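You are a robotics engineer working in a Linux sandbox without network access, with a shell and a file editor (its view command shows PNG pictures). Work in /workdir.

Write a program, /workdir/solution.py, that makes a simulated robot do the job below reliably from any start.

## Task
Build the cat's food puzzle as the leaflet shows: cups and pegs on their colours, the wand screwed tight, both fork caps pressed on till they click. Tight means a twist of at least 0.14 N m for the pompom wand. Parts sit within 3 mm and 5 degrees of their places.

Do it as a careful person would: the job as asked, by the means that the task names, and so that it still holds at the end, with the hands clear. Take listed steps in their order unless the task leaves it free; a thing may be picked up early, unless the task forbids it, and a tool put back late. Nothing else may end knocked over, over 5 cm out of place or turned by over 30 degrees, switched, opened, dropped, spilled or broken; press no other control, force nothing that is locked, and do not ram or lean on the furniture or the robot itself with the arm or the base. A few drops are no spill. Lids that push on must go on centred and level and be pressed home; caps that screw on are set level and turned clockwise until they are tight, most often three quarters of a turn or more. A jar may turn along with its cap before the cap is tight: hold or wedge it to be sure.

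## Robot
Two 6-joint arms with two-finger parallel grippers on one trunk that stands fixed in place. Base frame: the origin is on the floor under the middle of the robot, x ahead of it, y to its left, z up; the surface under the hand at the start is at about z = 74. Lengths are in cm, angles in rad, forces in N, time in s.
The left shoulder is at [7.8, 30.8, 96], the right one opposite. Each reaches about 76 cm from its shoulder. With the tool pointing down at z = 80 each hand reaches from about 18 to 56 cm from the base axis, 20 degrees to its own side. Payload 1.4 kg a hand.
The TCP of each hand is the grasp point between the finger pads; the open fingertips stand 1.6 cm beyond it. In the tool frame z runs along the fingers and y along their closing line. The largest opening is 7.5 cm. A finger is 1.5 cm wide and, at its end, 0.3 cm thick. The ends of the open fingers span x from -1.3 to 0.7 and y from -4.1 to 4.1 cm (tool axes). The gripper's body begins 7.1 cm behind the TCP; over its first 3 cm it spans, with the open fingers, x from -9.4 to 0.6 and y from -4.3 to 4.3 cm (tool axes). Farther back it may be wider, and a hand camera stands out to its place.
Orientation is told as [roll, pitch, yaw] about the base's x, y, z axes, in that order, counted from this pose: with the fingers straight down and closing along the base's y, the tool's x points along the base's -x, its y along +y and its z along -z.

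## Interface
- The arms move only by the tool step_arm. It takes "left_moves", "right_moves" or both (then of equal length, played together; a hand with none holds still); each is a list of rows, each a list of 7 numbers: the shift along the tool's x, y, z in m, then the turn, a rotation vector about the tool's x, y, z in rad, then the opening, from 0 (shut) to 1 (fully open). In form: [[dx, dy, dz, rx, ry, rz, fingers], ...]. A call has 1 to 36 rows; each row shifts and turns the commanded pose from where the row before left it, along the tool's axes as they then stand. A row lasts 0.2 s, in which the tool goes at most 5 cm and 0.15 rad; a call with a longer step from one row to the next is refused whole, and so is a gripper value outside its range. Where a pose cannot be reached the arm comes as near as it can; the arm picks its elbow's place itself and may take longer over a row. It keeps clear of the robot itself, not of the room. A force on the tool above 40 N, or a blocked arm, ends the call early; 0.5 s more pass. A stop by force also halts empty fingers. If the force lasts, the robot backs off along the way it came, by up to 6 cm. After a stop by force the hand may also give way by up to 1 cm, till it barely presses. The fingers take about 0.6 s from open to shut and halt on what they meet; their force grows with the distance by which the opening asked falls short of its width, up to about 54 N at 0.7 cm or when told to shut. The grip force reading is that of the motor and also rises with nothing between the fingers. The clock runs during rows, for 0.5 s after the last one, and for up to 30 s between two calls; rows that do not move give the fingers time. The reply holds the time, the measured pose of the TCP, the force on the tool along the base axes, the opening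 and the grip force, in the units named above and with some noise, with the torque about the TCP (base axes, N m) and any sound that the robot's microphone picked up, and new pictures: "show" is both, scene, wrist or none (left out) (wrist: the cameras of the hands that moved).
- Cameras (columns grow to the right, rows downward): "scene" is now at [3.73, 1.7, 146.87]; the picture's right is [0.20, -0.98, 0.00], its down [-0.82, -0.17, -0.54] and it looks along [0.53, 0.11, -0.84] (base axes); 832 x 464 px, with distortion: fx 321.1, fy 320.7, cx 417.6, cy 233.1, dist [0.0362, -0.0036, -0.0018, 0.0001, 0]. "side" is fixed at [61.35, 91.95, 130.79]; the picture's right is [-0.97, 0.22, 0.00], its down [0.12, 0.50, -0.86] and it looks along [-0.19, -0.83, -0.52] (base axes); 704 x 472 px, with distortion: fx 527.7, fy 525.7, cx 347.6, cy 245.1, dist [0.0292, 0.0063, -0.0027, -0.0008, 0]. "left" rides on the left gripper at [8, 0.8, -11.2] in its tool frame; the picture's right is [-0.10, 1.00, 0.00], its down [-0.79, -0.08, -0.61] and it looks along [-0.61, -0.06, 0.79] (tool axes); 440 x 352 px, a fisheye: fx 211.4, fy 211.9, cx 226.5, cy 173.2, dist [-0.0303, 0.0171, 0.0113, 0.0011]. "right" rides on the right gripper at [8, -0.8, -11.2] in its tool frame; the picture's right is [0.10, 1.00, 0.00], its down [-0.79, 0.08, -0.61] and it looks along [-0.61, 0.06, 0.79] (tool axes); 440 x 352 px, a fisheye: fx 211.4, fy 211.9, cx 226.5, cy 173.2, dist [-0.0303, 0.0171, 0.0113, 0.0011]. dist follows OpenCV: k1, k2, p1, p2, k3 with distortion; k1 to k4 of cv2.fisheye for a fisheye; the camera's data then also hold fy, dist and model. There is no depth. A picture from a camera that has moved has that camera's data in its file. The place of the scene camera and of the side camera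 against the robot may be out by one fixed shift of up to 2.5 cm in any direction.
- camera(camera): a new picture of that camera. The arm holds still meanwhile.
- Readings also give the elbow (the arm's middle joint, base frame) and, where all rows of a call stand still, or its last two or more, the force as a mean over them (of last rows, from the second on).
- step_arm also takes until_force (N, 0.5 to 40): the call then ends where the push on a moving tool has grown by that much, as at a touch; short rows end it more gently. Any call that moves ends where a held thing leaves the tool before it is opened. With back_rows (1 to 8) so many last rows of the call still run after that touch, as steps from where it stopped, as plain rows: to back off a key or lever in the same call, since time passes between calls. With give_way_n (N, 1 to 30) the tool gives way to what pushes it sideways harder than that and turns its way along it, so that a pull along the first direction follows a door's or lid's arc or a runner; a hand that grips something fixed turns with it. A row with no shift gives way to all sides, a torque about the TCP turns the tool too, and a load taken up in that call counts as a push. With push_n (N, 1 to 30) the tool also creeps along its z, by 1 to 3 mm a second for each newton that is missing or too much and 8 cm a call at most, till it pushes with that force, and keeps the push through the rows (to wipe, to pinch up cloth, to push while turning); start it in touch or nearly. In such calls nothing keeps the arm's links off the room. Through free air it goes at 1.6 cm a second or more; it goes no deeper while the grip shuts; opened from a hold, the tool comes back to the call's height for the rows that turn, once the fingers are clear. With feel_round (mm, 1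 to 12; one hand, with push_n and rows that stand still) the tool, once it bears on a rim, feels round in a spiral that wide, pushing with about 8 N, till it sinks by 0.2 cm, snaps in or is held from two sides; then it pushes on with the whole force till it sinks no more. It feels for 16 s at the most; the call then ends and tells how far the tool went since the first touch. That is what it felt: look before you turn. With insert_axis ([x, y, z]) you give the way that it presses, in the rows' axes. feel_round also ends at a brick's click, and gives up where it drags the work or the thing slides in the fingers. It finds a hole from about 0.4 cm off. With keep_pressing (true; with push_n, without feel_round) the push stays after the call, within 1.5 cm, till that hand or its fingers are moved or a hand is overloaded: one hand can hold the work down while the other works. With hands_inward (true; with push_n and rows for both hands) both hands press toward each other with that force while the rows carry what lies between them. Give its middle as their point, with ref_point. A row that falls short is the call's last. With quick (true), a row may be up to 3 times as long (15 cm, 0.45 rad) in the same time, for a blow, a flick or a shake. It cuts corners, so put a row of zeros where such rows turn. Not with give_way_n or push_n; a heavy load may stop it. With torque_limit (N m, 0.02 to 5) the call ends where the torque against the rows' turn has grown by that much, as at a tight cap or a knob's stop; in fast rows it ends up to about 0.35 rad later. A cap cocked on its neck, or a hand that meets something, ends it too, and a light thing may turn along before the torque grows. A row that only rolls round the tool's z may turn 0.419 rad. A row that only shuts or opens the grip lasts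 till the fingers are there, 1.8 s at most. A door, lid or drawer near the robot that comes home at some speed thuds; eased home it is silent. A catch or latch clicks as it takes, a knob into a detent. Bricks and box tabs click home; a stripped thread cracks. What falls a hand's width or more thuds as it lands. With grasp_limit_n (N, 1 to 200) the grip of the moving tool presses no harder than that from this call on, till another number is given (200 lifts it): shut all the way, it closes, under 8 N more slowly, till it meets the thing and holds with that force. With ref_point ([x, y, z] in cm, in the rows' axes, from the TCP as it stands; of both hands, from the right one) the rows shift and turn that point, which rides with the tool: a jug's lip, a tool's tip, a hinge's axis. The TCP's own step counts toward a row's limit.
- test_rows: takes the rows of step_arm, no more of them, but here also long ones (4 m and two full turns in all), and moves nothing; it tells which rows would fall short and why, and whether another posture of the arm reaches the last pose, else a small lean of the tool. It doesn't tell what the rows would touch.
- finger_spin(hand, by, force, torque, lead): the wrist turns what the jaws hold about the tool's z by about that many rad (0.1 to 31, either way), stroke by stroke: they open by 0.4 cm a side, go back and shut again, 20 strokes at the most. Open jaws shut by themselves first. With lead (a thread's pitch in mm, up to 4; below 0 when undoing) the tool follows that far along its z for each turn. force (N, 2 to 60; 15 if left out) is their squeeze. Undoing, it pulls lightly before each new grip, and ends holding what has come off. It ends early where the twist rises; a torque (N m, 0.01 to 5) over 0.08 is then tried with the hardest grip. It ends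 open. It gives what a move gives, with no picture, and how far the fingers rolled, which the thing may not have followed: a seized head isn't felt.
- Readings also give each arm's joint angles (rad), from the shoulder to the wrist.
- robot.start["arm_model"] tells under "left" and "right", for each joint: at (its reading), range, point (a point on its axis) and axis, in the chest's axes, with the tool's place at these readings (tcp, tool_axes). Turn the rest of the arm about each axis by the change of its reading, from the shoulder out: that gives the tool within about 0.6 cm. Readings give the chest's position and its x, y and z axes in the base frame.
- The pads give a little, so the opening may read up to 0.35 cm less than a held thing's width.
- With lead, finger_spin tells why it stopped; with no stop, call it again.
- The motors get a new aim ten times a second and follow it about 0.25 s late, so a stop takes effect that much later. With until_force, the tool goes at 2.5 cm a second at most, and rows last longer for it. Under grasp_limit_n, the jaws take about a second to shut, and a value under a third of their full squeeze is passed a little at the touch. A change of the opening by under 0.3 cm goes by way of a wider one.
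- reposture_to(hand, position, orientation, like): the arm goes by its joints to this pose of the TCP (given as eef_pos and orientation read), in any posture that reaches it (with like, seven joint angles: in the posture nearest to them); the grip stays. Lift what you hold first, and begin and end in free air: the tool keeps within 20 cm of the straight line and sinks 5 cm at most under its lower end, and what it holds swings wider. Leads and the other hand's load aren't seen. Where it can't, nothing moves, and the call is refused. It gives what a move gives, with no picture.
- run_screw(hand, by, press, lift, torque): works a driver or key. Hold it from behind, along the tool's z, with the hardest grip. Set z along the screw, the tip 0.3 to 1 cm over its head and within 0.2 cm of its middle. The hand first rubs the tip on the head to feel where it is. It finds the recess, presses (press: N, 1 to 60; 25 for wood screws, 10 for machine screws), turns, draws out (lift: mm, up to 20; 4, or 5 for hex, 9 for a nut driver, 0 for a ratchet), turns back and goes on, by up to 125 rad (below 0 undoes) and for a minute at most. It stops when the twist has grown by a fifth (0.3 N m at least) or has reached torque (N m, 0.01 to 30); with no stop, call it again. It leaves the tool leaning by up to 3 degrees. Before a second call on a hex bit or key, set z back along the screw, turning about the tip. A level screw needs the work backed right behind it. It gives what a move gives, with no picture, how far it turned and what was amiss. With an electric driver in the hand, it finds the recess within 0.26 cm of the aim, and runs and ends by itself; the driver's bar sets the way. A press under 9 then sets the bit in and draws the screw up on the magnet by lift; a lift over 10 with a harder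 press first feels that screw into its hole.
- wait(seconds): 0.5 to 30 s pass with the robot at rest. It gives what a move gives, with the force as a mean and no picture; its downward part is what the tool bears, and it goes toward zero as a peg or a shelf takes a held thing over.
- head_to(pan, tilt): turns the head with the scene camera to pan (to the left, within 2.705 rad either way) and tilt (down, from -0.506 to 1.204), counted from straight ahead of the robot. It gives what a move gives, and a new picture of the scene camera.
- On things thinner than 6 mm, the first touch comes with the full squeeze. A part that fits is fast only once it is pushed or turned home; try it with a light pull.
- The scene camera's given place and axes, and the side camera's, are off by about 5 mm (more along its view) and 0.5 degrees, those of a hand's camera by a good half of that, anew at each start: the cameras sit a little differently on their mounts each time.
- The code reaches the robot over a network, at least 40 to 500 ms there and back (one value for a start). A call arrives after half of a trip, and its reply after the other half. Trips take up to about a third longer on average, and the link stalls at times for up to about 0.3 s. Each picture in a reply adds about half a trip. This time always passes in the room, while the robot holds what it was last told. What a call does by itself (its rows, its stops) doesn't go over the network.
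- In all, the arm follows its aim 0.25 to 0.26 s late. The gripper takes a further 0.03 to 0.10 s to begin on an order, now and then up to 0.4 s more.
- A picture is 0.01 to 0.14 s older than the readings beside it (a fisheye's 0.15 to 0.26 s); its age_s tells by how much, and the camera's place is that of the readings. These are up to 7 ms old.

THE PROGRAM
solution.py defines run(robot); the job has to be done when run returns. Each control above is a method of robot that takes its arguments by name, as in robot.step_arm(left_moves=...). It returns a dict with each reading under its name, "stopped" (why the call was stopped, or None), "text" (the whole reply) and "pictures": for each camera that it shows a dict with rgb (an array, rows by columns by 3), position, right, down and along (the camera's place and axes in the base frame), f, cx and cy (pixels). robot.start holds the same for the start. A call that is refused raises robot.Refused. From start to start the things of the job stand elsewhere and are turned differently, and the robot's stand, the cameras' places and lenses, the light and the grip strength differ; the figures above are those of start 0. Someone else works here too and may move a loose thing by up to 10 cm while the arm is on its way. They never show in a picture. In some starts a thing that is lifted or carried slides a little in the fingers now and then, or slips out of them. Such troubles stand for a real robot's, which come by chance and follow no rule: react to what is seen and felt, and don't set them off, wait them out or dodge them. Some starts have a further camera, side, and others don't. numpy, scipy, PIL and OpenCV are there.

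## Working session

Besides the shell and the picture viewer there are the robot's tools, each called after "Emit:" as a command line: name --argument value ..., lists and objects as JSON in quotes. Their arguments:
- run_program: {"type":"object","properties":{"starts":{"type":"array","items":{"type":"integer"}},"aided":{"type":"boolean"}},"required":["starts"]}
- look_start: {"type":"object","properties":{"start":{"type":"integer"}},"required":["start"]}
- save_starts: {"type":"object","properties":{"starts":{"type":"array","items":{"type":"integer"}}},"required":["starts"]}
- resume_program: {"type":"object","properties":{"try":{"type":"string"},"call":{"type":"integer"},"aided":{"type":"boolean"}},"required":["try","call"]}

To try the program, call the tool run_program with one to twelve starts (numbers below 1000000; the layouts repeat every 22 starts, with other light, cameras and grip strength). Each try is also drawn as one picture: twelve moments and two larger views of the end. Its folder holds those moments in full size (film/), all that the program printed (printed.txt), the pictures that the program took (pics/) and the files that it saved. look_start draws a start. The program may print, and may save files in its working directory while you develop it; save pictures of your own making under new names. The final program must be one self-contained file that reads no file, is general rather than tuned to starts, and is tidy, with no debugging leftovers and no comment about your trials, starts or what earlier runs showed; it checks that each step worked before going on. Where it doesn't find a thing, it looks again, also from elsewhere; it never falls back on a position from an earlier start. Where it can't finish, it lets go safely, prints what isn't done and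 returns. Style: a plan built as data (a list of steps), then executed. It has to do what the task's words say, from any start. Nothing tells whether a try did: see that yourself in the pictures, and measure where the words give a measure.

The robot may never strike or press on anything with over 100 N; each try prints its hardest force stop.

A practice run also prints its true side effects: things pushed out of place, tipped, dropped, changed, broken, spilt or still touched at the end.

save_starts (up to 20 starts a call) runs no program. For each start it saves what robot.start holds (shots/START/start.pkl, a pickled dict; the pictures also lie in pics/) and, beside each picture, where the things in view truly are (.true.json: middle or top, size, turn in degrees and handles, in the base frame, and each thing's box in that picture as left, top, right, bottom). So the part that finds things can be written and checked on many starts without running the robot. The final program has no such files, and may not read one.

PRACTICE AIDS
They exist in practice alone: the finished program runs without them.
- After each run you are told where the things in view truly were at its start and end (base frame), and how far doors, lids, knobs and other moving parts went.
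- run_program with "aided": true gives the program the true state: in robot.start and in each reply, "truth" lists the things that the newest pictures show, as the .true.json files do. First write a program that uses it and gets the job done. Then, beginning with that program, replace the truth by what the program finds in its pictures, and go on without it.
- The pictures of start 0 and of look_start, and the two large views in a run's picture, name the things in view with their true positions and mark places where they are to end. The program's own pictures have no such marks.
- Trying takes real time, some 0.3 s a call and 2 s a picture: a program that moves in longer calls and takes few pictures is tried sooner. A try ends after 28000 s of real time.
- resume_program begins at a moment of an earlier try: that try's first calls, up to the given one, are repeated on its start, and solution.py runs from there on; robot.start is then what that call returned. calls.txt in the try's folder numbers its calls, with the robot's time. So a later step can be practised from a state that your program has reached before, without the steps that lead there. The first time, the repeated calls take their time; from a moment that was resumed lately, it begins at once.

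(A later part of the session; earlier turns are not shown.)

```bash
cd /workdir && wc -l src/*.py
```

```text
   171 src/a_geometry.py
   204 src/b_shapes.py
   243 src/c_vision.py
   137 src/d_world.py
   109 src/e_find.py
   341 src/f_plan.py
   271 src/g_arm.py
   141 src/h_cell.py
   349 src/i_skills.py
   183 src/j_main.py
  2149 total
```

```bash
cd /workdir && cat src/a_geometry.py src/b_shapes.py
```

```text
"""Builds the cat's food puzzle with two arms, a head camera and two hand cameras.

Lengths are in cm and angles in rad. A pose is a 4 x 4 matrix in the base frame.
"""
import contextlib
import functools
import itertools
import math
from dataclasses import dataclass, field

import cv2
import numpy as np
from scipy.linalg import block_diag
from scipy.ndimage import gaussian_filter1d
from scipy.spatial import ConvexHull
from scipy.spatial.transform import Rotation

# ----------------------------------------------------------------------------- geometry

DEG = math.pi / 180
UP = np.array([0.0, 0.0, 1.0])
DOWN = np.diag([-1.0, 1.0, -1.0])


def rot(v):
    return cv2.Rodrigues(np.asarray(v, float))[0]


def rotvec(R):
    return Rotation.from_matrix(R).as_rotvec()


def rx(a):
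    return rot([a, 0, 0])


def ry(a):
    return rot([0, a, 0])


def rz(a):
    return rot([0, 0, a])


def pose(R=None, p=(0, 0, 0)):
    T = np.eye(4)
    if R is not None:
        T[:3, :3] = R
    T[:3, 3] = p
    return T


def at(x, y, z, yaw=0.0):
    return pose(rz(yaw), (x, y, z))


def inv(T):
    return pose(T[:3, :3].T, -T[:3, :3].T @ T[:3, 3])


def apply(T, points):
    return np.asarray(points, float) @ T[:3, :3].T + T[:3, 3]


def shifted(T, d):
    return pose(T[:3, :3], T[:3, 3] + d)


def raised(T, h):
    return shifted(T, h * UP)


def nudged(T, twist):
    """T turned about its own origin by twist[:3] and shifted by twist[3:], both in base axes."""
    return pose(rot(twist[:3]) @ T[:3, :3], T[:3, 3] + twist[3:])


def between(A, B):
    """The twist that nudges A to B."""
    return np.r_[rotvec(B[:3, :3] @ A[:3, :3].T), B[:3, 3] - A[:3, 3]]


def turned(T, v, about):
    R = rot(v)
    return pose(R @ T[:3, :3], about + R @ (T[:3, 3] - about))


def norm(v):
    return float(np.linalg.norm(v))


def unit(v):
    return v / (np.linalg.norm(v, axis=-1, keepdims=True) + 1e-12)


def wrap(a):
    return (a + math.pi) % (2 * math.pi) - math.pi


def heading(T):
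    return math.atan2(T[1, 0], T[0, 0])


def angle(u, v):
    return math.acos(np.clip(unit(u) @ unit(v), -1, 1))


def aligning(u, v):
    """The rotation vector that takes direction u to v."""
    return unit(np.cross(u, v)) * angle(u, v)


def tool_axes(yaw, tilt=0.0):
    """Fingers closing level, pointing down and leaning by tilt toward the heading yaw."""
    return rz(yaw) @ ry(-tilt) @ DOWN


# ----------------------------------------------------------------------------- kinematics

SIDE = {"left": 1.0, "right": -1.0}
JOINT_RANGE = np.array([[-2.58, 3.01], [-1.53, 2.05], [0.035, 3.05], [-1.535, 1.535], [0.035, 3.1], [-2.059, 2.059]])
UPPER_ARM, FOREARM, FOREARM_BEND = 26.4, math.hypot(24.5, 6.0), math.atan2(6.0, 24.5)
FLANGE = np.array([[0, 0, 1], [0, 1, 0], [-1, 0, 0.0]])


def arm_base(side):
    return np.array([6.0, 30.0 * SIDE[side], 96.0])


def forward(side, q):
    """The tool's pose at these joint angles, and the places of the elbow and the wrist."""
    s = SIDE[side]
    R = rz(-s * q[0])
    elbow = arm_base(side) + R @ [2, 0, 0] + R @ ry(q[1]) @ [0, 0, UPPER_ARM]
    R = R @ ry(q[1] + q[2] - math.pi / 2)
    wrist = elbow + R @ [24.5, 0, 6.0]
    R = R @ ry(q[3])
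    hand = wrist + R @ [7.4, 0, 0]
    R = R @ rz(s * (q[4] - math.pi / 2)) @ rx(-s * q[5])
    return pose(R @ FLANGE, hand + R @ [16.63, 0, -4.4]), elbow, wrist


def joints(side, T):
    """Joint angles for one tool pose or a stack of them, and the reach to spare in cm."""
    s = SIDE[side]
    y, z = T[..., :3, 1], T[..., :3, 2]
    w = T[..., :3, 3] - 4.4 * T[..., :3, 0] - 16.63 * z - arm_base(side)
    swing = np.arctan2(w[..., 1], w[..., 0])
    c, n = np.cos(swing), np.sin(swing)
    aside = np.arcsin(np.clip(c * z[..., 1] - n * z[..., 0], -1, 1))
    pitch = np.arctan2(-z[..., 2], c * z[..., 0] + n * z[..., 1])
    out = np.hypot(w[..., 0], w[..., 1]) - 2 - 7.4 * np.cos(pitch)
    high = w[..., 2] + 7.4 * np.sin(pitch)
    span = np.hypot(out, high)
    bend = np.arccos(np.clip((span**2 - UPPER_ARM**2 - FOREARM**2) / (2 * UPPER_ARM * FOREARM), -1, 1))
    shoulder = np.arctan2(out, high) - np.arctan2(FOREARM * np.sin(bend), UPPER_ARM + FOREARM * np.cos(bend))
    elbow = bend + FOREARM_BEND
    y_out, y_side = c * y[..., 0] + n * y[..., 1], c * y[..., 1] - n * y[..., 0]
    y_along = np.cos(pitch) * y_out - np.sin(pitch) * y[..., 2]
    roll = np.arctan2(np.sin(pitch) * y_out + np.cos(pitch) * y[..., 2], np.cos(aside) * y_side - np.sin(aside) * y_along)
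    q = np.stack([-s * swing, shoulder, elbow, pitch - shoulder - elbow + math.pi / 2, math.pi / 2 + s * aside, -s * roll], -1)
    return q, UPPER_ARM + FOREARM - span


def room(side, T, offsets):
    """How far inside the arm's range a pose lies, in cm; a joint's degree counts as a quarter of a cm."""
    q, spare = joints(side, T)
    inside = np.minimum(q - np.maximum(offsets, 0) - JOINT_RANGE[:, 0], JOINT_RANGE[:, 1] - q + np.minimum(offsets, 0)).min(-1)
    return np.minimum(spare, inside / DEG / 4)


# ----------------------------------------------------------------------------- shapes

TABLE = 74.0
COLOURS = {
    "table": (150, 151, 156), "wood": (225, 197, 148), "edge": (150, 115, 70), "hole": (75, 48, 22), "dark": (88, 62, 48),
    "pit": (22, 14, 10), "fork": (195, 148, 88), "black": (36, 36, 40), "white": (232, 232, 232), "steel": (175, 185, 200),
    "pink": (190, 112, 145), "purple": (100, 60, 132), "teal": (35, 105, 105), "orange": (215, 115, 35),
    "green": (68, 124, 70), "red": (175, 35, 28), "yellow": (190, 150, 35), "blue": (28, 70, 140),
    "red ring": (215, 75, 60), "yellow ring": (230, 208, 80), "blue ring": (68, 115, 175),
    "orange ring": (230, 152, 75), "green ring": (88, 148, 80), "robot": (52, 52, 54), "paper": (232, 228, 218),
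}


class Solid:
    """A convex piece: the planes of its faces, and points along its edges with the two faces that meet there."""

    def __init__(self, corners, colour=None, ball=False, spacing=0.2):
        self.corners, self.colour, self.ball = np.asarray(corners, float), colour, ball
        hull = ConvexHull(self.corners)
        self.planes, face = np.unique(np.round(hull.equations, 5) + 0.0, axis=0, return_inverse=True)
        face = face.ravel()
        self.middle = (self.corners.min(0) + self.corners.max(0)) / 2
        self.radius = np.linalg.norm(self.corners - self.middle, axis=1).max()
        points, tangents, faces = [], [], []
        for i, (simplex, neighbours) in enumerate(zip(hull.simplices, hull.neighbors)):
            for k, j in enumerate(neighbours):
                if j > i and self.planes[face[i], :3] @ self.planes[face[j], :3] < 0.9999:
                    a, b = self.corners[np.delete(simplex, k)]
                    n = max(1, round(norm(b - a) / spacing))
                    points.append(a + (b - a) * (np.arange(n)[:, None] + 0.5) / n)
                    tangents += [unit(b - a)] * n
                    faces += [(face[i], face[j])] * n
        self.points, self.tangents, self.faces = np.concatenate(points), np.array(tangents), np.array(faces)

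    def silhouette(self, eye):
        if self.ball:
            d = eye - self.middle
            u = unit(np.cross(d, [0.3, 0.5, 0.8]))
            ring = circle(1, 48) @ [u, np.cross(unit(d), u)]
            lean = min(self.radius / norm(d), 0.9)
            return self.middle + self.radius * (ring * math.sqrt(1 - lean**2) + unit(d) * lean), np.cross(unit(d), ring), ring
        front = (self.planes[:, :3] @ eye + self.planes[:, 3] > 0)[self.faces]
        rim = front[:, 0] != front[:, 1]
        return self.points[rim], self.tangents[rim], self.planes[self.faces[rim], :3].sum(1)

    def distance(self, points):
        return (points @ self.planes[:, :3].T + self.planes[:, 3]).max(-1)


def circle(r, n=32):
    a = np.arange(n) * 2 * math.pi / n
    return r * np.c_[np.cos(a), np.sin(a)]


def box(x, y, z, colour=None, spacing=0.2):
    """A box; each side is given by its two ends or by half its length."""
    return Solid(list(itertools.product(*[s if np.ndim(s) else (-s, s) for s in (x, y, z)])), colour, spacing=spacing)


def lathe(profile, colour=None, n=32, T=np.eye(4)):
    return Solid(apply(T, [(*p, z) for r, z in profile for p in circle(r, n)]), colour)


def slab(profile, half, colour=None):
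    return Solid([(x, y, z) for y, z in profile for x in (-half, half)], colour)


def ball(r, z, colour):
    corners = [(*p, z + r * math.sin(a)) for a in np.linspace(-1.4, 1.4, 9) for p in circle(r * math.cos(a), 12)]
    return Solid(corners, colour, ball=True)


def border(corners, z, inside, outside):
    """Points along a level, anticlockwise outline, each with its tangent, its normal and the colour on either side."""
    rows = []
    for a, b in zip(corners, np.roll(corners, -1, 0)):
        n, t = max(1, round(norm(b - a) / 0.3)), unit(b - a)
        rows += [(*(a + (b - a) * (i + 0.5) / n), z, *t, 0, t[1], -t[0], 0, *COLOURS[inside], *COLOURS[outside]) for i in range(n)]
    return rows


def disc(x, y, r):
    n = max(12, round(r * 24))
    return circle(r / math.cos(math.pi / n), n) + (x, y)


def oblong(x, y, dx, dy):
    return np.array([(x - dx, y - dy), (x + dx, y - dy), (x + dx, y + dy), (x - dx, y + dy)])


class Shape:
    """Convex solids that make up a thing, and patches on top of the first: each an outline, its colour and the one round it, if it is sharp."""

    def __init__(self, solids, patches=()):
        self.solids, self.patches, self.top = solids, patches, solids[0].corners[:, 2].max()
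        self.markings = np.reshape([row for p in patches if p[2] for row in border(p[0], self.top, *p[1:])], (-1, 15))
        self.paint = np.zeros((640, 640, 3), np.uint8) if patches else None
        for corners, colour, _ in patches:
            cv2.fillConvexPoly(self.paint, np.int32(np.round(20 * corners + 320)), COLOURS[colour])
        self.corners = np.concatenate([s.corners for s in solids])
        self.middle = (self.corners.min(0) + self.corners.max(0)) / 2
        self.radius = np.linalg.norm(self.corners - self.middle, axis=1).max()

    def edges(self, eye):
        parts = [np.c_[np.hstack(rim), np.zeros((len(rim[0]), 3))] for rim in (s.silhouette(eye) for s in self.solids)]
        m = self.markings[self.markings[:, 2] < eye[2]]
        rows = np.concatenate(parts + [np.c_[m[:, :9], tone(m[:, 9:12]) - tone(m[:, 12:])]])
        return rows[:, :3], rows[:, 3:6], rows[:, 6:9], rows[:, 9:]

    def painted(self, points, colours):
        """The colours of points on the thing, with the patches laid over."""
        x, y = np.int32(np.clip(np.round(20 * points[:, :2] + 320), 0, 639)).T
        paint = self.paint[y, x]
        return np.where((paint.any(1) & (abs(points[:, 2] - self.top) < 0.01))[:, None], paint, colours)

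    def distance(self, points):
        return np.min([s.distance(points) for s in self.solids], 0)


@dataclass(eq=False)
class Thing:
    """Something in the room. A vague thing only hides and hinders: its shape is a rough one.

    A thing with a carrier (the board or the holder) stands at the pose local on it and moves with it."""
    kind: str
    shape: Shape
    colour: str
    T: np.ndarray = None
    vague: bool = False
    carrier: object = None
    local: np.ndarray = None
    fitted: object = None

    @property
    def middle(self):
        return apply(self.T, self.shape.middle)

    def put(self, T, carrier=None):
        self.T, self.carrier, self.local = T, carrier, None if carrier is None else inv(carrier.T) @ T


BOARD_TOP, SUNK, HOLDER_TOP = 2.4, 1.2, 1.6
STUD = (1.6, 0.2)
FORK_SLOTS = [(-13.6, 5.0), (-2.6, 5.0)]
FENCE_SLOTS = [(6.6, -4.8), (10.2, -4.8), (13.8, -4.8)]
PEG_HOLES = {"green": [(7.0, 3.6), (11.4, 3.6)], "orange": [(4.8, 8.0), (9.2, 8.0), (13.6, 8.0)]}
CUP_WELLS = {"red": (-12.2, -6.6), "yellow": (-6.2, -6.6), "blue": (-0.2, -6.6)}
HOLDER_PLACES = {
    "fence": [at(u, -5, 0.4) for u in (-9.5, -5.5, -1.5)],
    "fork": [at(u, -5, 0.4) for u in (3.5, 8.5)],
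    "tall peg": [at(u, v, 0.4) for u, v in ((-9.5, 3.5), (-0.3, 3.5), (-7.2, 8), (-4.9, 3.5), (-2.6, 8))],
    "wand": [at(7, 4.4, 0.4)],
}


def board_shape():
    patches = [patch for colour, p in CUP_WELLS.items() for patch in ((disc(*p, 2.8), colour + " ring", "wood"), (disc(*p, 2.15), "edge", None))]
    patches += [(oblong(*p, 0.51, 1.81), "hole", "wood") for p in FORK_SLOTS] + [(oblong(*p, 0.32, 4.22), "hole", "wood") for p in FENCE_SLOTS]
    for colour, holes in PEG_HOLES.items():
        for p in holes:
            patches += [(disc(*p, 1.2), colour + " ring", "wood"), (disc(*p, 0.46), "hole", "wood")]
    return Shape([box(16, 10.5, (0, BOARD_TOP), spacing=0.5)], patches)


def peg_shape(height):
    return Shape([lathe([(0.37, 0), (0.46, 0.15), (0.46, 1.25)], n=24), lathe([(0.78, 1.25), (0.78, height - 0.26), (0.54, height)])])


def finger_shape(s):
    cuts = [(1.4, -0.42, 0.25), (0.8, -1.0, 0.41), (-0.5, -2.06, 0.56), (-2.5, -3.1, 1.23), (-4.4, -5.8, 2.08)]
    rings = [[(x, s * y, z) for x in (back, 0.6) for y in (0, thick)] for z, back, thick in cuts]
    return Shape([Solid(a + b) for a, b in zip(rings, rings[1:])])


LEVEL_AXIS = pose(ry(math.pi / 2) @ rz(math.pi / 6))
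SHAPES = {
    "board": board_shape(),
    "holder": Shape([box(12, 10.5, (0, HOLDER_TOP), spacing=0.4)],
                    [(disc(*T[:2, 3], 0.5), "pit", "dark") for T in HOLDER_PLACES["tall peg"][3:]]),
    "leaflet": Shape([Solid([(x, y, z) for y in (-21, 21) for x, z in ((0, 0), (15, 26), (19, 0))], spacing=0.7)]),
    "wand": Shape([lathe([(1.32, 0), (1.32, 2.35), (1.17, 2.5)], "black"), lathe([(0.41, 2.5), (0.41, 10.3)], n=24), ball(1.36, 11.5, "pink")]),
    "fork": Shape([box(0.5, 1.8, (0, 5.55))]
                  + [slab([(s * 1.8, 5), (s * 1.8, 7.4), (s * 0.67, 7.4), (s * 0.48, 7), (s * 0.48, 5)], 0.5) for s in (-1, 1)]),
    "drum": Shape([lathe([(2.45, -4.2), (2.45, 4.2)], n=6, T=LEVEL_AXIS), lathe([(0.4, -6.25), (0.4, 6.25)], "steel", 16, LEVEL_AXIS)]),
    "cap": Shape([box(0.78, 2.08, (0, 1.5))]),
    "short peg": peg_shape(4.5),
    "tall peg": peg_shape(6.7),
    "fence": Shape([box(0.3, 4.2, (0, 3.7))]
                   + [slab([(max(y - 1.4, -4.2), 3.7), (min(y + 1.4, 4.2), 3.7), (y, 4.4)], 0.3) for y in (-4.2, -1.4, 1.4, 4.2)]),
    "cup": Shape([lathe([(1.82, 0), (2.02, 0.2), (2.05, 2.92), (1.98, 3.0)], n=48)]),
    "lid": Shape([lathe([(1.56, 0), (1.76, 0.3), (1.76, 0.7)]), lathe([(2.24, 0.7), (2.24, 1.04)], n=48),
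                  lathe([(0.7, 1.04), (0.7, 2.2)], n=24), lathe([(0.7, 2.16), (0.9, 2.67), (0.7, 2.91)], n=24)]),
}
FINGERS = {s: finger_shape(s) for s in (-1, 1)}
PALM = Shape([box((-9.4, 0.7), 7.2, (-9.5, -4.3)), box((-7.3, -1.5), 2.9, (-20, -9))])
TRUNK = Thing("trunk", Shape([box((-20, 16.5), 44, (TABLE, 85.6), spacing=9)]
                             + [lathe([(7.6, 85), (7.6, 102)], n=12, T=at(6, 30 * s, 0)) for s in (-1, 1)]), "robot", np.eye(4), True)


def gripper(tool, width, vague=True):
    """The fingers and the palm, as things that show in the hand's own camera."""
    return [Thing("finger", FINGERS[s], "robot", tool @ at(0, s * width / 2, 0), vague) for s in (-1, 1)] + [Thing("palm", PALM, "robot", tool, True)]
```

```bash
cd /workdir && cat src/c_vision.py src/d_world.py src/e_find.py
```

```text
# ----------------------------------------------------------------------------- pictures

TONE_AXES = np.array([[0.707, 0.408, 0.26], [-0.707, 0.408, 0.26], [0.0, -0.816, 0.26]])
BLUR = 0.3


class View:
    """One picture with its lens, and the camera's pose as told (given) and as it is believed to be (T)."""

    def __init__(self, picture):
        self.rgb = np.asarray(picture["rgb"])
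        self.image = self.rgb.astype(np.float32)
        U, _, V = np.linalg.svd(np.array([picture["right"], picture["down"], picture["along"]], float).T)
        self.given = pose(U @ V, picture["position"])
        self.T = self.given.copy()
        self.f = np.array([picture["f"], picture.get("fy", picture["f"])], float)
        self.centre = np.array([picture["cx"], picture["cy"]], float)
        self.k = np.r_[np.asarray(picture.get("dist", ()), float), np.zeros(5)][:5]
        self.fisheye = picture.get("model") == "fisheye"
        self.size = np.array(self.rgb.shape[1::-1])
        self.tones = tone(cv2.GaussianBlur(self.image, (0, 0), 0.9)).astype(np.float32)

    @property
    def eye(self):
        return self.T[:3, 3]

    def project(self, points):
        Q, k = (np.asarray(points, float) - self.eye) @ self.T[:3, :3], self.k
        if self.fisheye:
            r = np.hypot(Q[..., 0], Q[..., 1]) + 1e-9
            t = np.arctan2(r, Q[..., 2])
            s = t * t
            flat = Q[..., :2] * (t * (1 + s * (k[0] + s * (k[1] + s * (k[2] + s * k[3])))) / r)[..., None]
        else:
            depth = np.maximum(Q[..., 2], 1e-3)
            x, y = np.clip(Q[..., 0] / depth, -2, 2), np.clip(Q[..., 1] / depth, -2, 2)
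            s = x * x + y * y
            d = 1 + s * (k[0] + s * (k[1] + s * k[4]))
            flat = np.stack([x * d + 2 * k[2] * x * y + k[3] * (s + 2 * x * x),
                             y * d + k[2] * (s + 2 * y * y) + 2 * k[3] * x * y], -1)
        return flat * self.f + self.centre

    def rays(self, pixels):
        m, k = (np.asarray(pixels, float) - self.centre) / self.f, self.k
        if self.fisheye:
            d = np.linalg.norm(m, axis=-1, keepdims=True) + 1e-9
            t = d
            for _ in range(6):
                s = t * t
                t = d / (1 + s * (k[0] + s * (k[1] + s * (k[2] + s * k[3]))))
            local = np.concatenate([m / d * np.sin(t), np.cos(t)], -1)
        else:
            m = cv2.undistortPoints(m.reshape(-1, 1, 2), np.eye(3), k).reshape(m.shape)
            local = unit(np.concatenate([m, np.ones(m.shape[:-1] + (1,))], -1))
        return local @ self.T[:3, :3].T

    def on_level(self, pixels, z):
        d = self.rays(pixels)
        return self.eye + d * ((z - self.eye[2]) / np.minimum(d[..., 2], -1e-3))[..., None]

    def shows(self, pixels, border=4):
        inside = ((pixels > border) & (pixels < self.size - 1 - border)).all(-1)
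        return inside & (np.linalg.norm(pixels - self.centre, axis=-1) < 226 - border) if self.fisheye else inside

    def sample(self, pixels, image=None, how=cv2.INTER_CUBIC):
        image = self.image if image is None else image
        grid = pixels.reshape(-1, pixels.shape[-2], 2).astype(np.float32)
        values = cv2.remap(image, grid, None, how, borderMode=cv2.BORDER_REPLICATE)
        return values.reshape(pixels.shape[:-1] + image.shape[2:])


def tone(rgb):
    """Log colour as two hue axes and a brightness axis. Differences of tones don't depend on the light's colour."""
    return np.log(np.clip(rgb, 0, 255) + 10.0) @ TONE_AXES


def cast(eye, rays, things, swell=0.0):
    """For each ray: how far off it meets the first thing, that thing's index (-1: none) and its colour."""
    far = np.where(rays[:, 2] < -1e-3, (TABLE - eye[2]) / np.minimum(rays[:, 2], -1e-3), 1e4)
    hit = np.full(len(rays), -1)
    colour = np.tile(np.array(COLOURS["table"], float), (len(rays), 1))
    for i, thing in enumerate(things):
        pad = swell if thing.vague else 0.0
        start, d = apply(inv(thing.T), eye), rays @ thing.T[:3, :3]
        for solid in thing.shape.solids:
            to = solid.middle - start
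            near = np.flatnonzero(d @ to > math.sqrt(max(to @ to - (solid.radius + pad) ** 2, 0)) - 1e-6 - (norm(to) < solid.radius + pad) * 1e3)
            if not len(near):
                continue
            slope = d[near] @ solid.planes[:, :3].T
            t = -(solid.planes[:, :3] @ start + solid.planes[:, 3] - pad) / np.where(abs(slope) < 1e-9, 1e-9, slope)
            enter, leave = np.where(slope < 0, t, -1e9).max(1), np.where(slope >= 0, t, 1e9).min(1)
            first = (enter < leave) & (enter > 0) & (enter < far[near])
            near = near[first]
            far[near], hit[near], colour[near] = enter[first], i, COLOURS[solid.colour or thing.colour]
        if thing.shape.patches:
            on = hit == i
            colour[on] = thing.shape.painted(start + d[on] * far[on, None], colour[on])
    return far, hit, colour


@dataclass
class Outline:
    """Points on a thing's visible edges (in its own frame), the edges' normals in the picture and the tone step across them."""
    thing: object
    points: np.ndarray
    normals: np.ndarray
    steps: np.ndarray
    pixels: np.ndarray = None
    found: np.ndarray = None
    like: np.ndarray = None

    def misses(self, view):
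        return np.sum((view.project(apply(self.thing.T, self.points)) - self.pixels) * self.normals, 1)

    def agreeing(self, view, within=0.9):
        return self.found & (abs(self.misses(view)) < within) if len(self.points) else np.zeros(0, bool)


def outline(view, thing, things):
    """What should show of a thing's silhouette and markings among all the things."""
    local, tangent, outward, marked = thing.shape.edges(apply(inv(thing.T), view.eye))
    R = thing.T[:3, :3]
    points = apply(thing.T, local)
    pixels = view.project(points)
    along = view.project(points + 0.02 * tangent @ R.T) - pixels
    normals = unit(along[:, ::-1] * [1, -1])
    normals *= np.sign(np.sum(normals * (view.project(points + 0.02 * outward @ R.T) - pixels), 1))[:, None]
    keep = view.shows(pixels) & ((points - view.eye) @ view.T[:3, 2] > 1)
    cell = np.c_[np.floor(pixels / 2.5), np.round(np.arctan2(normals[:, 1], normals[:, 0]) / 1.6)]
    keep = np.flatnonzero(keep)[np.unique(cell[keep], axis=0, return_index=True)[1]]
    local, points, pixels, normals, marked = local[keep], points[keep], pixels[keep], normals[keep], marked[keep]
    if not len(local):
        return Outline(thing, local, normals, marked, pixels, np.zeros(0, bool))
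    things = [thing] + [t for t in things if t is not thing]
    rays = view.rays(pixels + np.array([0, -1.2, 2.0])[:, None, None] * normals)
    far, hit, colour = (a.reshape((3, -1) + a.shape[1:]) for a in cast(view.eye, rays.reshape(-1, 3), things, 0.25))
    vague = np.array([t.vague for t in things] + [False])[hit]
    depth = np.linalg.norm(points - view.eye, axis=1)
    plain = ~marked.any(1)
    steps = np.where(plain[:, None], tone(colour[1]) - tone(colour[2]), marked)
    keep = (far[0] > depth - 0.25) & (hit[1] == 0) & ~vague[2] & (np.linalg.norm(steps, axis=1) > 0.09)
    keep &= np.where(plain, (hit[2] <= 0) | (far[2] > depth - 0.8), hit[2] == 0)
    return Outline(thing, local[keep], normals[keep], steps[keep], pixels[keep], np.zeros(keep.sum(), bool))


def likeness(seen, wanted):
    """How well tone steps in the picture match the wanted ones, from 0 to about 1."""
    size = np.linalg.norm(wanted, axis=-1)
    along = np.sum(seen * wanted, -1) / size
    return np.clip(along / np.minimum(0.7 * size, 0.35), 0, 1.3) * np.clip(along / (np.linalg.norm(seen, axis=-1) + 0.02), 0, 1) ** 2


def match(view, line, reach):
    """Moves each of an outline's pixels across its edge, by up to reach, to where the picture shows that edge."""
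    if not len(line.points):
        return line
    s = np.arange(-reach - 2.5, reach + 2.51, 0.5)
    across = line.pixels[:, None] + s[:, None] * line.normals[:, None]
    side = (line.normals[:, ::-1] * [1, -1])[:, None]
    profile = np.clip(sum(view.sample(across + k * side) for k in (-0.8, 0, 0.8)) / 3, 0, 255)
    tones = tone(profile)
    step = tones[:, :-6] - tones[:, 6:]
    like = likeness(step, line.steps[:, None])
    strength = np.linalg.norm(step, axis=-1)
    score = like * (0.7 + 0.3 * strength / (strength.max(1, keepdims=True) + 1e-6)) * np.exp(-0.5 * (s[3:-3] / (0.9 * reach)) ** 2)
    rows, j = np.arange(len(score)), score.argmax(1)
    slope = -gaussian_filter1d(np.einsum("nsc,nc->ns", profile, profile[rows, j] - profile[rows, j + 6]), 1.3, axis=1, order=1)
    near = np.clip(j[:, None] + 3 + np.arange(-3, 4), 1, len(s) - 2)
    k = near[rows, slope[rows[:, None], near].argmax(1)]
    a, b, c = slope[rows, k - 1], slope[rows, k], slope[rows, k + 1]
    offset = s[k] + 0.5 * np.clip(0.5 * (a - c) / (a - 2 * b + c - 1e-12), -1, 1)
    line.pixels = line.pixels + offset[:, None] * line.normals
    line.like = np.minimum(like[rows, j], 1)
    line.found = (line.like > 0.28) & (b >= a) & (b >= c)
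    return line


def seek(view, line, about, spread, tries=1500, rounds=4):
    """Searches for the twist of a thing about a point that lays its outline best on the picture.

    The columns of spread are the twists it may take, each as long as is likely. Returns their weights and the score."""
    best, score = np.zeros(spread.shape[1]), 0.0
    if len(line.points) < 6:
        return best, score
    dice = np.random.default_rng(0)
    some = dice.permutation(len(line.points))[:150]
    points, normals, steps = apply(line.thing.T, line.points[some]) - about, line.normals[some], line.steps[some]
    for k in range(rounds):
        weights = np.vstack([best, best + dice.normal(size=(tries, len(best))) * 1.2 * 0.4**k])
        twists = weights @ spread.T
        pixels = view.project(about + points @ Rotation.from_rotvec(twists[:, :3]).as_matrix().transpose(0, 2, 1) + twists[:, None, 3:])
        gap = max(1.3, 2.6 - 0.5 * k)
        inside, outside = (view.sample(pixels + s * gap * normals, view.tones, cv2.INTER_LINEAR) for s in (-1, 1))
        scores = (likeness(inside - outside, steps) * view.shows(pixels)).mean(1) - 0.003 * np.sum(weights**2, 1)
        best, score = weights[scores.argmax()], scores.max()
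    return best, score


def levers(view, line, about):
    """How each miss of an outline grows with a twist of its thing about a point."""
    points = apply(line.thing.T, line.points)
    here = view.project(points)
    pull = np.stack([np.sum((view.project(points + 0.01 * e) - here) * line.normals, 1) for e in np.eye(3)], 1) / 0.01
    return np.c_[np.cross(points - about, pull), pull]


def trust(view, line, reach):
    """Weights of an outline's points in a fit: those far off count little, and many count as fewer."""
    scale = max(0.45, reach / 5)
    return line.found / (1 + (line.misses(view) / scale) ** 2) ** 1.5 / (scale**2 * max(1.5, math.sqrt(line.found.sum()) / 5))


def fit(views, thing, things, freedom, reaches=(6, 4, 2.5, 2)):
    """Fits a thing's pose to pictures. The columns of freedom are the twists it may take, each as long as is likely.

    Blur makes a thing look a little stouter or slimmer than it is, so that is fitted along."""
    start, x = thing.T, np.zeros(freedom.shape[1] + 1)
    for reach in reaches:
        lines = [(view, match(view, outline(view, thing, things), reach)) for view in views]
        for _ in range(4):
            H, g = np.eye(len(x)), x.copy()
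            for view, line in lines:
                if len(line.points):
                    J, w = np.c_[levers(view, line, thing.T[:3, 3]) @ freedom, np.full(len(line.points), BLUR)], trust(view, line, reach)
                    H += J.T @ (J * w[:, None])
                    g += J.T @ (w * (line.misses(view) + BLUR * x[-1]))
            x = x - np.linalg.solve(H, g)
            thing.T = nudged(start, freedom @ x[:-1])


def support(view, thing, things):
    """How many points of a thing's outline a picture bears out, and how many should show."""
    line = match(view, outline(view, thing, things), 2)
    return (np.sum(line.found * np.sqrt(line.like) * np.exp(-0.5 * line.misses(view) ** 2)) if len(line.points) else 0.0), len(line.points)


def shown_well(view, thing, things):
    """How well a picture bears out a thing at its pose, from 0 to about 1."""
    good, shown = support(view, thing, things)
    return good / (shown + 3) if shown >= 8 else 0.0


# ----------------------------------------------------------------------------- what is known


def sagged(q, errors):
    """True joint angles from read ones: each joint has an offset, and four of them give under the arm's weight."""
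    forearm = q[1] + q[2] - math.pi / 2
    hand = math.cos(forearm + q[3]) * math.sin(q[4])
    load = [0, math.sin(q[1]) + 0.8 * math.cos(forearm) + 0.3 * hand, math.cos(forearm) + 0.4 * hand, hand,
            math.sin(forearm + q[3]) * math.cos(q[4]), 0]
    return q + errors[:6] + load * np.r_[0, errors[6:10], 0]


def slopes(function, x):
    """The twists of a pose for a unit change of each of its arguments."""
    here = function(x)
    return np.array([between(here, function(x + 1e-4 * e)) for e in np.eye(len(x))]).T / 1e-4


def level_freedom(shift, turn):
    return np.diag([0, 0, turn, shift, shift, 0.0])[:, 2:5]


@dataclass
class Finding:
    """An estimate, with the camera's pose, and how many points of an outline bear it out, of those that should show."""
    good: int
    shown: int
    x: np.ndarray
    cov: np.ndarray
    camera: np.ndarray

    @property
    def share(self):
        return self.good / max(self.shown, 1)


class World:
    """The things on the table, and one joint estimate of the errors of arms and cameras and of the places of board and holder."""

    SLOTS = {"left": slice(0, 16), "right": slice(16, 32), "head": slice(32, 38), "board": slice(38, 41), "holder": slice(41, 44)}

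    def __init__(self):
        arm = [0.04] * 6 + [0.015] * 4 + [0.004] * 3 + [0.25] * 3
        self.x = np.zeros(44)
        self.cov = np.diag(np.r_[arm, arm, [0.01] * 3, [1.5] * 3, [0.1, 3, 3] * 2] ** 2)
        self.board, self.holder = Thing("board", SHAPES["board"], "wood"), Thing("holder", SHAPES["holder"], "dark")
        self.leaflet = Thing("leaflet", SHAPES["leaflet"], "paper")
        self.parts, self.last_seen = [], {}

    @property
    def bases(self):
        return [t for t in (self.board, self.holder) if t.T is not None]

    def things(self, without=()):
        return [t for t in (self.board, self.holder, self.leaflet, *self.parts) if t.T is not None and t not in without]

    def obstacles(self, without=()):
        """What a hand must keep clear of. A lost part may still be where it was last."""
        return self.things(without) + [ghost for part, ghost in self.last_seen.items() if part.T is None] + [TRUNK]

    def arrange(self):
        for base in self.bases:
            yaw, x, y = self.x[self.SLOTS[base.kind]]
            base.T = at(x, y, TABLE, yaw)
        for part in self.parts:
            if part.carrier is not None and part.carrier.T is not None:
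                part.T = part.carrier.T @ part.local

    def loosen(self, base, shift, turn, T=None):
        """Allows for the board or the holder having moved by about so much, or to about T."""
        slot = self.SLOTS[base.kind]
        self.cov[slot, slot] += np.diag([turn, shift, shift]) ** 2
        if T is not None:
            self.x[slot], base.T = (heading(T), T[0, 3], T[1, 3]), T
            self.arrange()

    def lose(self, part, T):
        """Notes that a part is no longer at the pose T, and has to be looked for."""
        self.last_seen[part], part.fitted = Thing(part.kind, part.shape, part.colour, T, True), None
        part.put(None)

    def errors(self, source, x=None):
        return (self.x if x is None else x)[self.SLOTS[source]]

    def weigh(self, view, camera, wobble, anchors, things, search=False, slack=0.0):
        """What the edges of the anchors in a picture would make of the estimate. The first anchor may have moved by slack.

        camera gives the picture's pose from the estimate, and wobble is the covariance of what a single picture adds to it."""
        x0, n = self.x.copy(), len(self.x)
        cov = block_diag(self.cov, wobble)
        if slack:
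            cov[(self.SLOTS[anchors[0].kind],) * 2] += np.diag([slack / 16, slack, slack]) ** 2
        moves_camera = np.c_[slopes(camera, x0), np.eye(6)]

        def place(z):
            self.x = x0 + z[:n]
            self.arrange()
            view.T = nudged(camera(self.x), z[n:])
            return z

        def moves(thing):
            """The twist of a thing against the camera, about the camera, for a change of each unknown."""
            twists = -moves_camera
            if thing.kind in self.SLOTS:
                twists[2:5, self.SLOTS[thing.kind]] += np.eye(3)
                twists[3:, self.SLOTS[thing.kind].start] += np.cross(UP, view.eye - thing.T[:3, 3])
            return twists

        z = place(np.zeros(n + 6))
        if search:
            line = outline(view, anchors[0], things)
            M = moves(line.thing)
            spread = np.linalg.cholesky(M @ cov @ M.T)
            z = place(cov @ M.T @ np.linalg.solve(spread.T, seek(view, line, view.eye, spread)[0]))
        prior = H = np.linalg.inv(cov)
        for reach in (5, 3, 2):
            lines = [match(view, outline(view, t, things), reach) for t in anchors]
            for _ in range(3):
                H, g = prior.copy(), prior @ z
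                for line in lines:
                    if line.found.sum() > 8:
                        J, w = levers(view, line, view.eye) @ moves(line.thing), trust(view, line, reach)
                        H += J.T @ (J * w[:, None])
                        g += J.T @ (w * line.misses(view))
                z = place(z - np.linalg.solve(H, g))
        finding = Finding(int(lines[0].agreeing(view).sum()), len(lines[0].points), self.x, np.linalg.inv(H)[:n, :n], view.T)
        place(np.zeros(n + 6))
        return finding

    def adopt(self, view, finding):
        """Takes over a finding if its picture bears it out; returns whether it does."""
        if finding.share > 0.35:
            self.x, self.cov, view.T = finding.x, finding.cov, finding.camera
            self.arrange()
        return finding.share > 0.35


# ----------------------------------------------------------------------------- finding things


def resting(kind, R):
    """The pose of a thing that is turned by R and lies on the table, with its middle over the origin."""
    shape = SHAPES[kind]
    return pose(R, np.r_[-(R @ shape.middle)[:2], TABLE - (shape.corners @ R[2]).min()])


UPRIGHT, LYING = np.eye(3), ry(math.pi / 2)
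RESTS = {kind: [resting(kind, R) for R in turns] for kind, turns in {
    "wand": [UPRIGHT], "fork": [UPRIGHT, LYING], "drum": [UPRIGHT], "cap": [UPRIGHT], "short peg": [UPRIGHT, LYING],
    "tall peg": [UPRIGHT, LYING], "fence": [UPRIGHT, LYING], "cup": [UPRIGHT, LYING], "lid": [UPRIGHT]}.items()}
ROUND = ("wand", "short peg", "tall peg", "cup", "lid")
CELL = 0.3
AREA = np.stack(np.meshgrid(np.arange(17, 86, CELL), np.arange(-64, 76, CELL), indexing="ij"), -1)


def upright(T):
    return T[2, 2] > 0.95


def table_map(view, height, things):
    """The picture as seen from above at a height over the table, in tones against the table's own."""
    points = np.dstack([AREA, np.full(AREA.shape[:2], TABLE + height)])
    pixels = view.project(points)
    tones = view.sample(pixels, view.tones, cv2.INTER_LINEAR)
    shown = view.shows(pixels) & ((points - view.eye) @ view.T[:3, 2] > 0)
    bare = (shown & (abs(AREA - (50, 8)) < (26, 52)).all(-1))[::5, ::5]
    bare[bare] = cast(view.eye, unit(points[::5, ::5][bare] - view.eye), things)[1] < 0
    return (tones - np.median(tones[::5, ::5][bare], 0)) * shown[..., None] if bare.any() else tones * 0


def blobs(view, colour, radius, height, count, things):
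    """The places where a patch of this colour and about this radius stands out most."""
    tones, wanted = table_map(view, height, things), tone(np.array(COLOURS[colour])) - tone(np.array(COLOURS["table"]))
    along = tones @ unit(wanted)
    like = np.clip(along / norm(wanted), 0, 1) * np.clip(along / (np.linalg.norm(tones, axis=-1) + 0.02), 0, 1) ** 6
    stands_out = cv2.GaussianBlur(like, (0, 0), 0.6 * radius / CELL) - cv2.GaussianBlur(like, (0, 0), 1.3 * radius / CELL)
    peaks = (stands_out == cv2.dilate(stands_out, np.ones((9, 9)))) & (stands_out > 0.02)
    return AREA[peaks][np.argsort(-stands_out[peaks])][:count]


def best_pose(view, thing, things, guesses, spread, tries=60, keep=3):
    """Tries out guesses of a thing's pose, each within its spread, and fits the likeliest. Returns the best score and pose."""
    probe, rough, fitted = Thing(thing.kind, thing.shape, thing.colour), [], [(0.0, None)]
    things = [t for t in things if t is not thing]
    for guess in guesses:
        probe.T = guess
        weights, score = seek(view, outline(view, probe, things), guess[:3, 3], spread, tries, 3)
        rough.append((score * (1 if upright(guess) else 0.8), nudged(guess, spread @ weights)))
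    for _, probe.T in sorted(rough, key=lambda entry: -entry[0])[:keep]:
        fit([view], probe, things, spread, (3, 2))
        fitted.append((shown_well(view, probe, things) * (1 if upright(probe.T) else 0.92), probe.T))
    return max(fitted, key=lambda entry: entry[0])


def ways_to_lie(kind, place, fallen):
    """The poses in which a part may rest on the table at a place."""
    for rest in RESTS[kind] if fallen or "peg" in kind else RESTS[kind][:1]:
        turns = 1 if kind in ROUND and upright(rest) else 8 if upright(rest) else 16
        for k in range(turns):
            yield at(*place, 0, k * math.pi / 8) @ rest


def find_on_table(view, part, things, fallen=False, near=None, within=14.0):
    """Looks for a part on the table, apart from the other things. Returns the best score and pose."""
    others = [t for t in things if t is not part]
    height = 2.1 if part.kind == "drum" else min(1.1, part.shape.middle[2])
    places = blobs(view, part.colour, min(2.6, 0.7 * part.shape.radius), height, 80, others)
    points = np.c_[places, np.full(len(places), TABLE + height)]
    free = cast(view.eye, unit(points - view.eye), others)[0] > np.linalg.norm(points - view.eye, axis=1) + 0.3
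    for other in others:
        free &= other.shape.distance(apply(inv(other.T), points)) > (1.0 if other.kind == part.kind else 0.2)
    free &= np.hypot(places[:, 0] - 6, abs(places[:, 1]) - 30) < 82
    if near is not None:
        free &= np.linalg.norm(places - near[:2], axis=1) < within
    found = [(0.0, None)]
    for place in places[free][:5]:
        spread = level_freedom(0.22 * part.shape.radius, 0.15)
        found.append(best_pose(view, part, others, ways_to_lie(part.kind, place, fallen), spread, keep=4))
        if found[-1][0] > 0.65:
            break
    return max(found, key=lambda entry: entry[0])


def find_base(view, base, parts):
    """Looks for the board or the holder, with the larger parts that stand on it. Returns the best score and pose."""
    solids = base.shape.solids + [Solid(apply(p.local, p.shape.solids[0].corners), p.colour) for p in parts
                                  if p.carrier is base and p.kind in ("fence", "fork", "drum", "cup")]
    probe, found = Thing(base.kind, Shape(solids, base.shape.patches), base.colour), [(0.0, None)]
    for place in blobs(view, base.colour, 9, 2, 6, []):
        guesses = [at(*place, TABLE, yaw) for yaw in np.arange(0, 2 * math.pi, 12 * DEG)]
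        spread = np.c_[level_freedom(2, 0.07), np.r_[0, 0, 0, 1.5 * unit(guesses[0][:3, 3] - view.eye)]]
        score, T = best_pose(view, probe, [], guesses, spread, 150)
        if T is not None:
            guesses = [at(T[0, 3], T[1, 3], TABLE, heading(T) + k * math.pi / 2) for k in range(4)]
            found += [(score, T), best_pose(view, probe, [], guesses, spread * [1, 2, 2, 1], 2000)]
        if max(score for score, _ in found) > 0.65:
            break
    score, T = max(found, key=lambda entry: entry[0])
    return score, None if T is None else at(T[0, 3], T[1, 3], TABLE, heading(T))


def find_leaflet(view, leaflet, things):
    guesses = [at(x, y, TABLE) for x in range(58, 86, 6) for y in range(-24, 41, 8)]
    return best_pose(view, leaflet, things, guesses, level_freedom(3, 0.1), 150)
```

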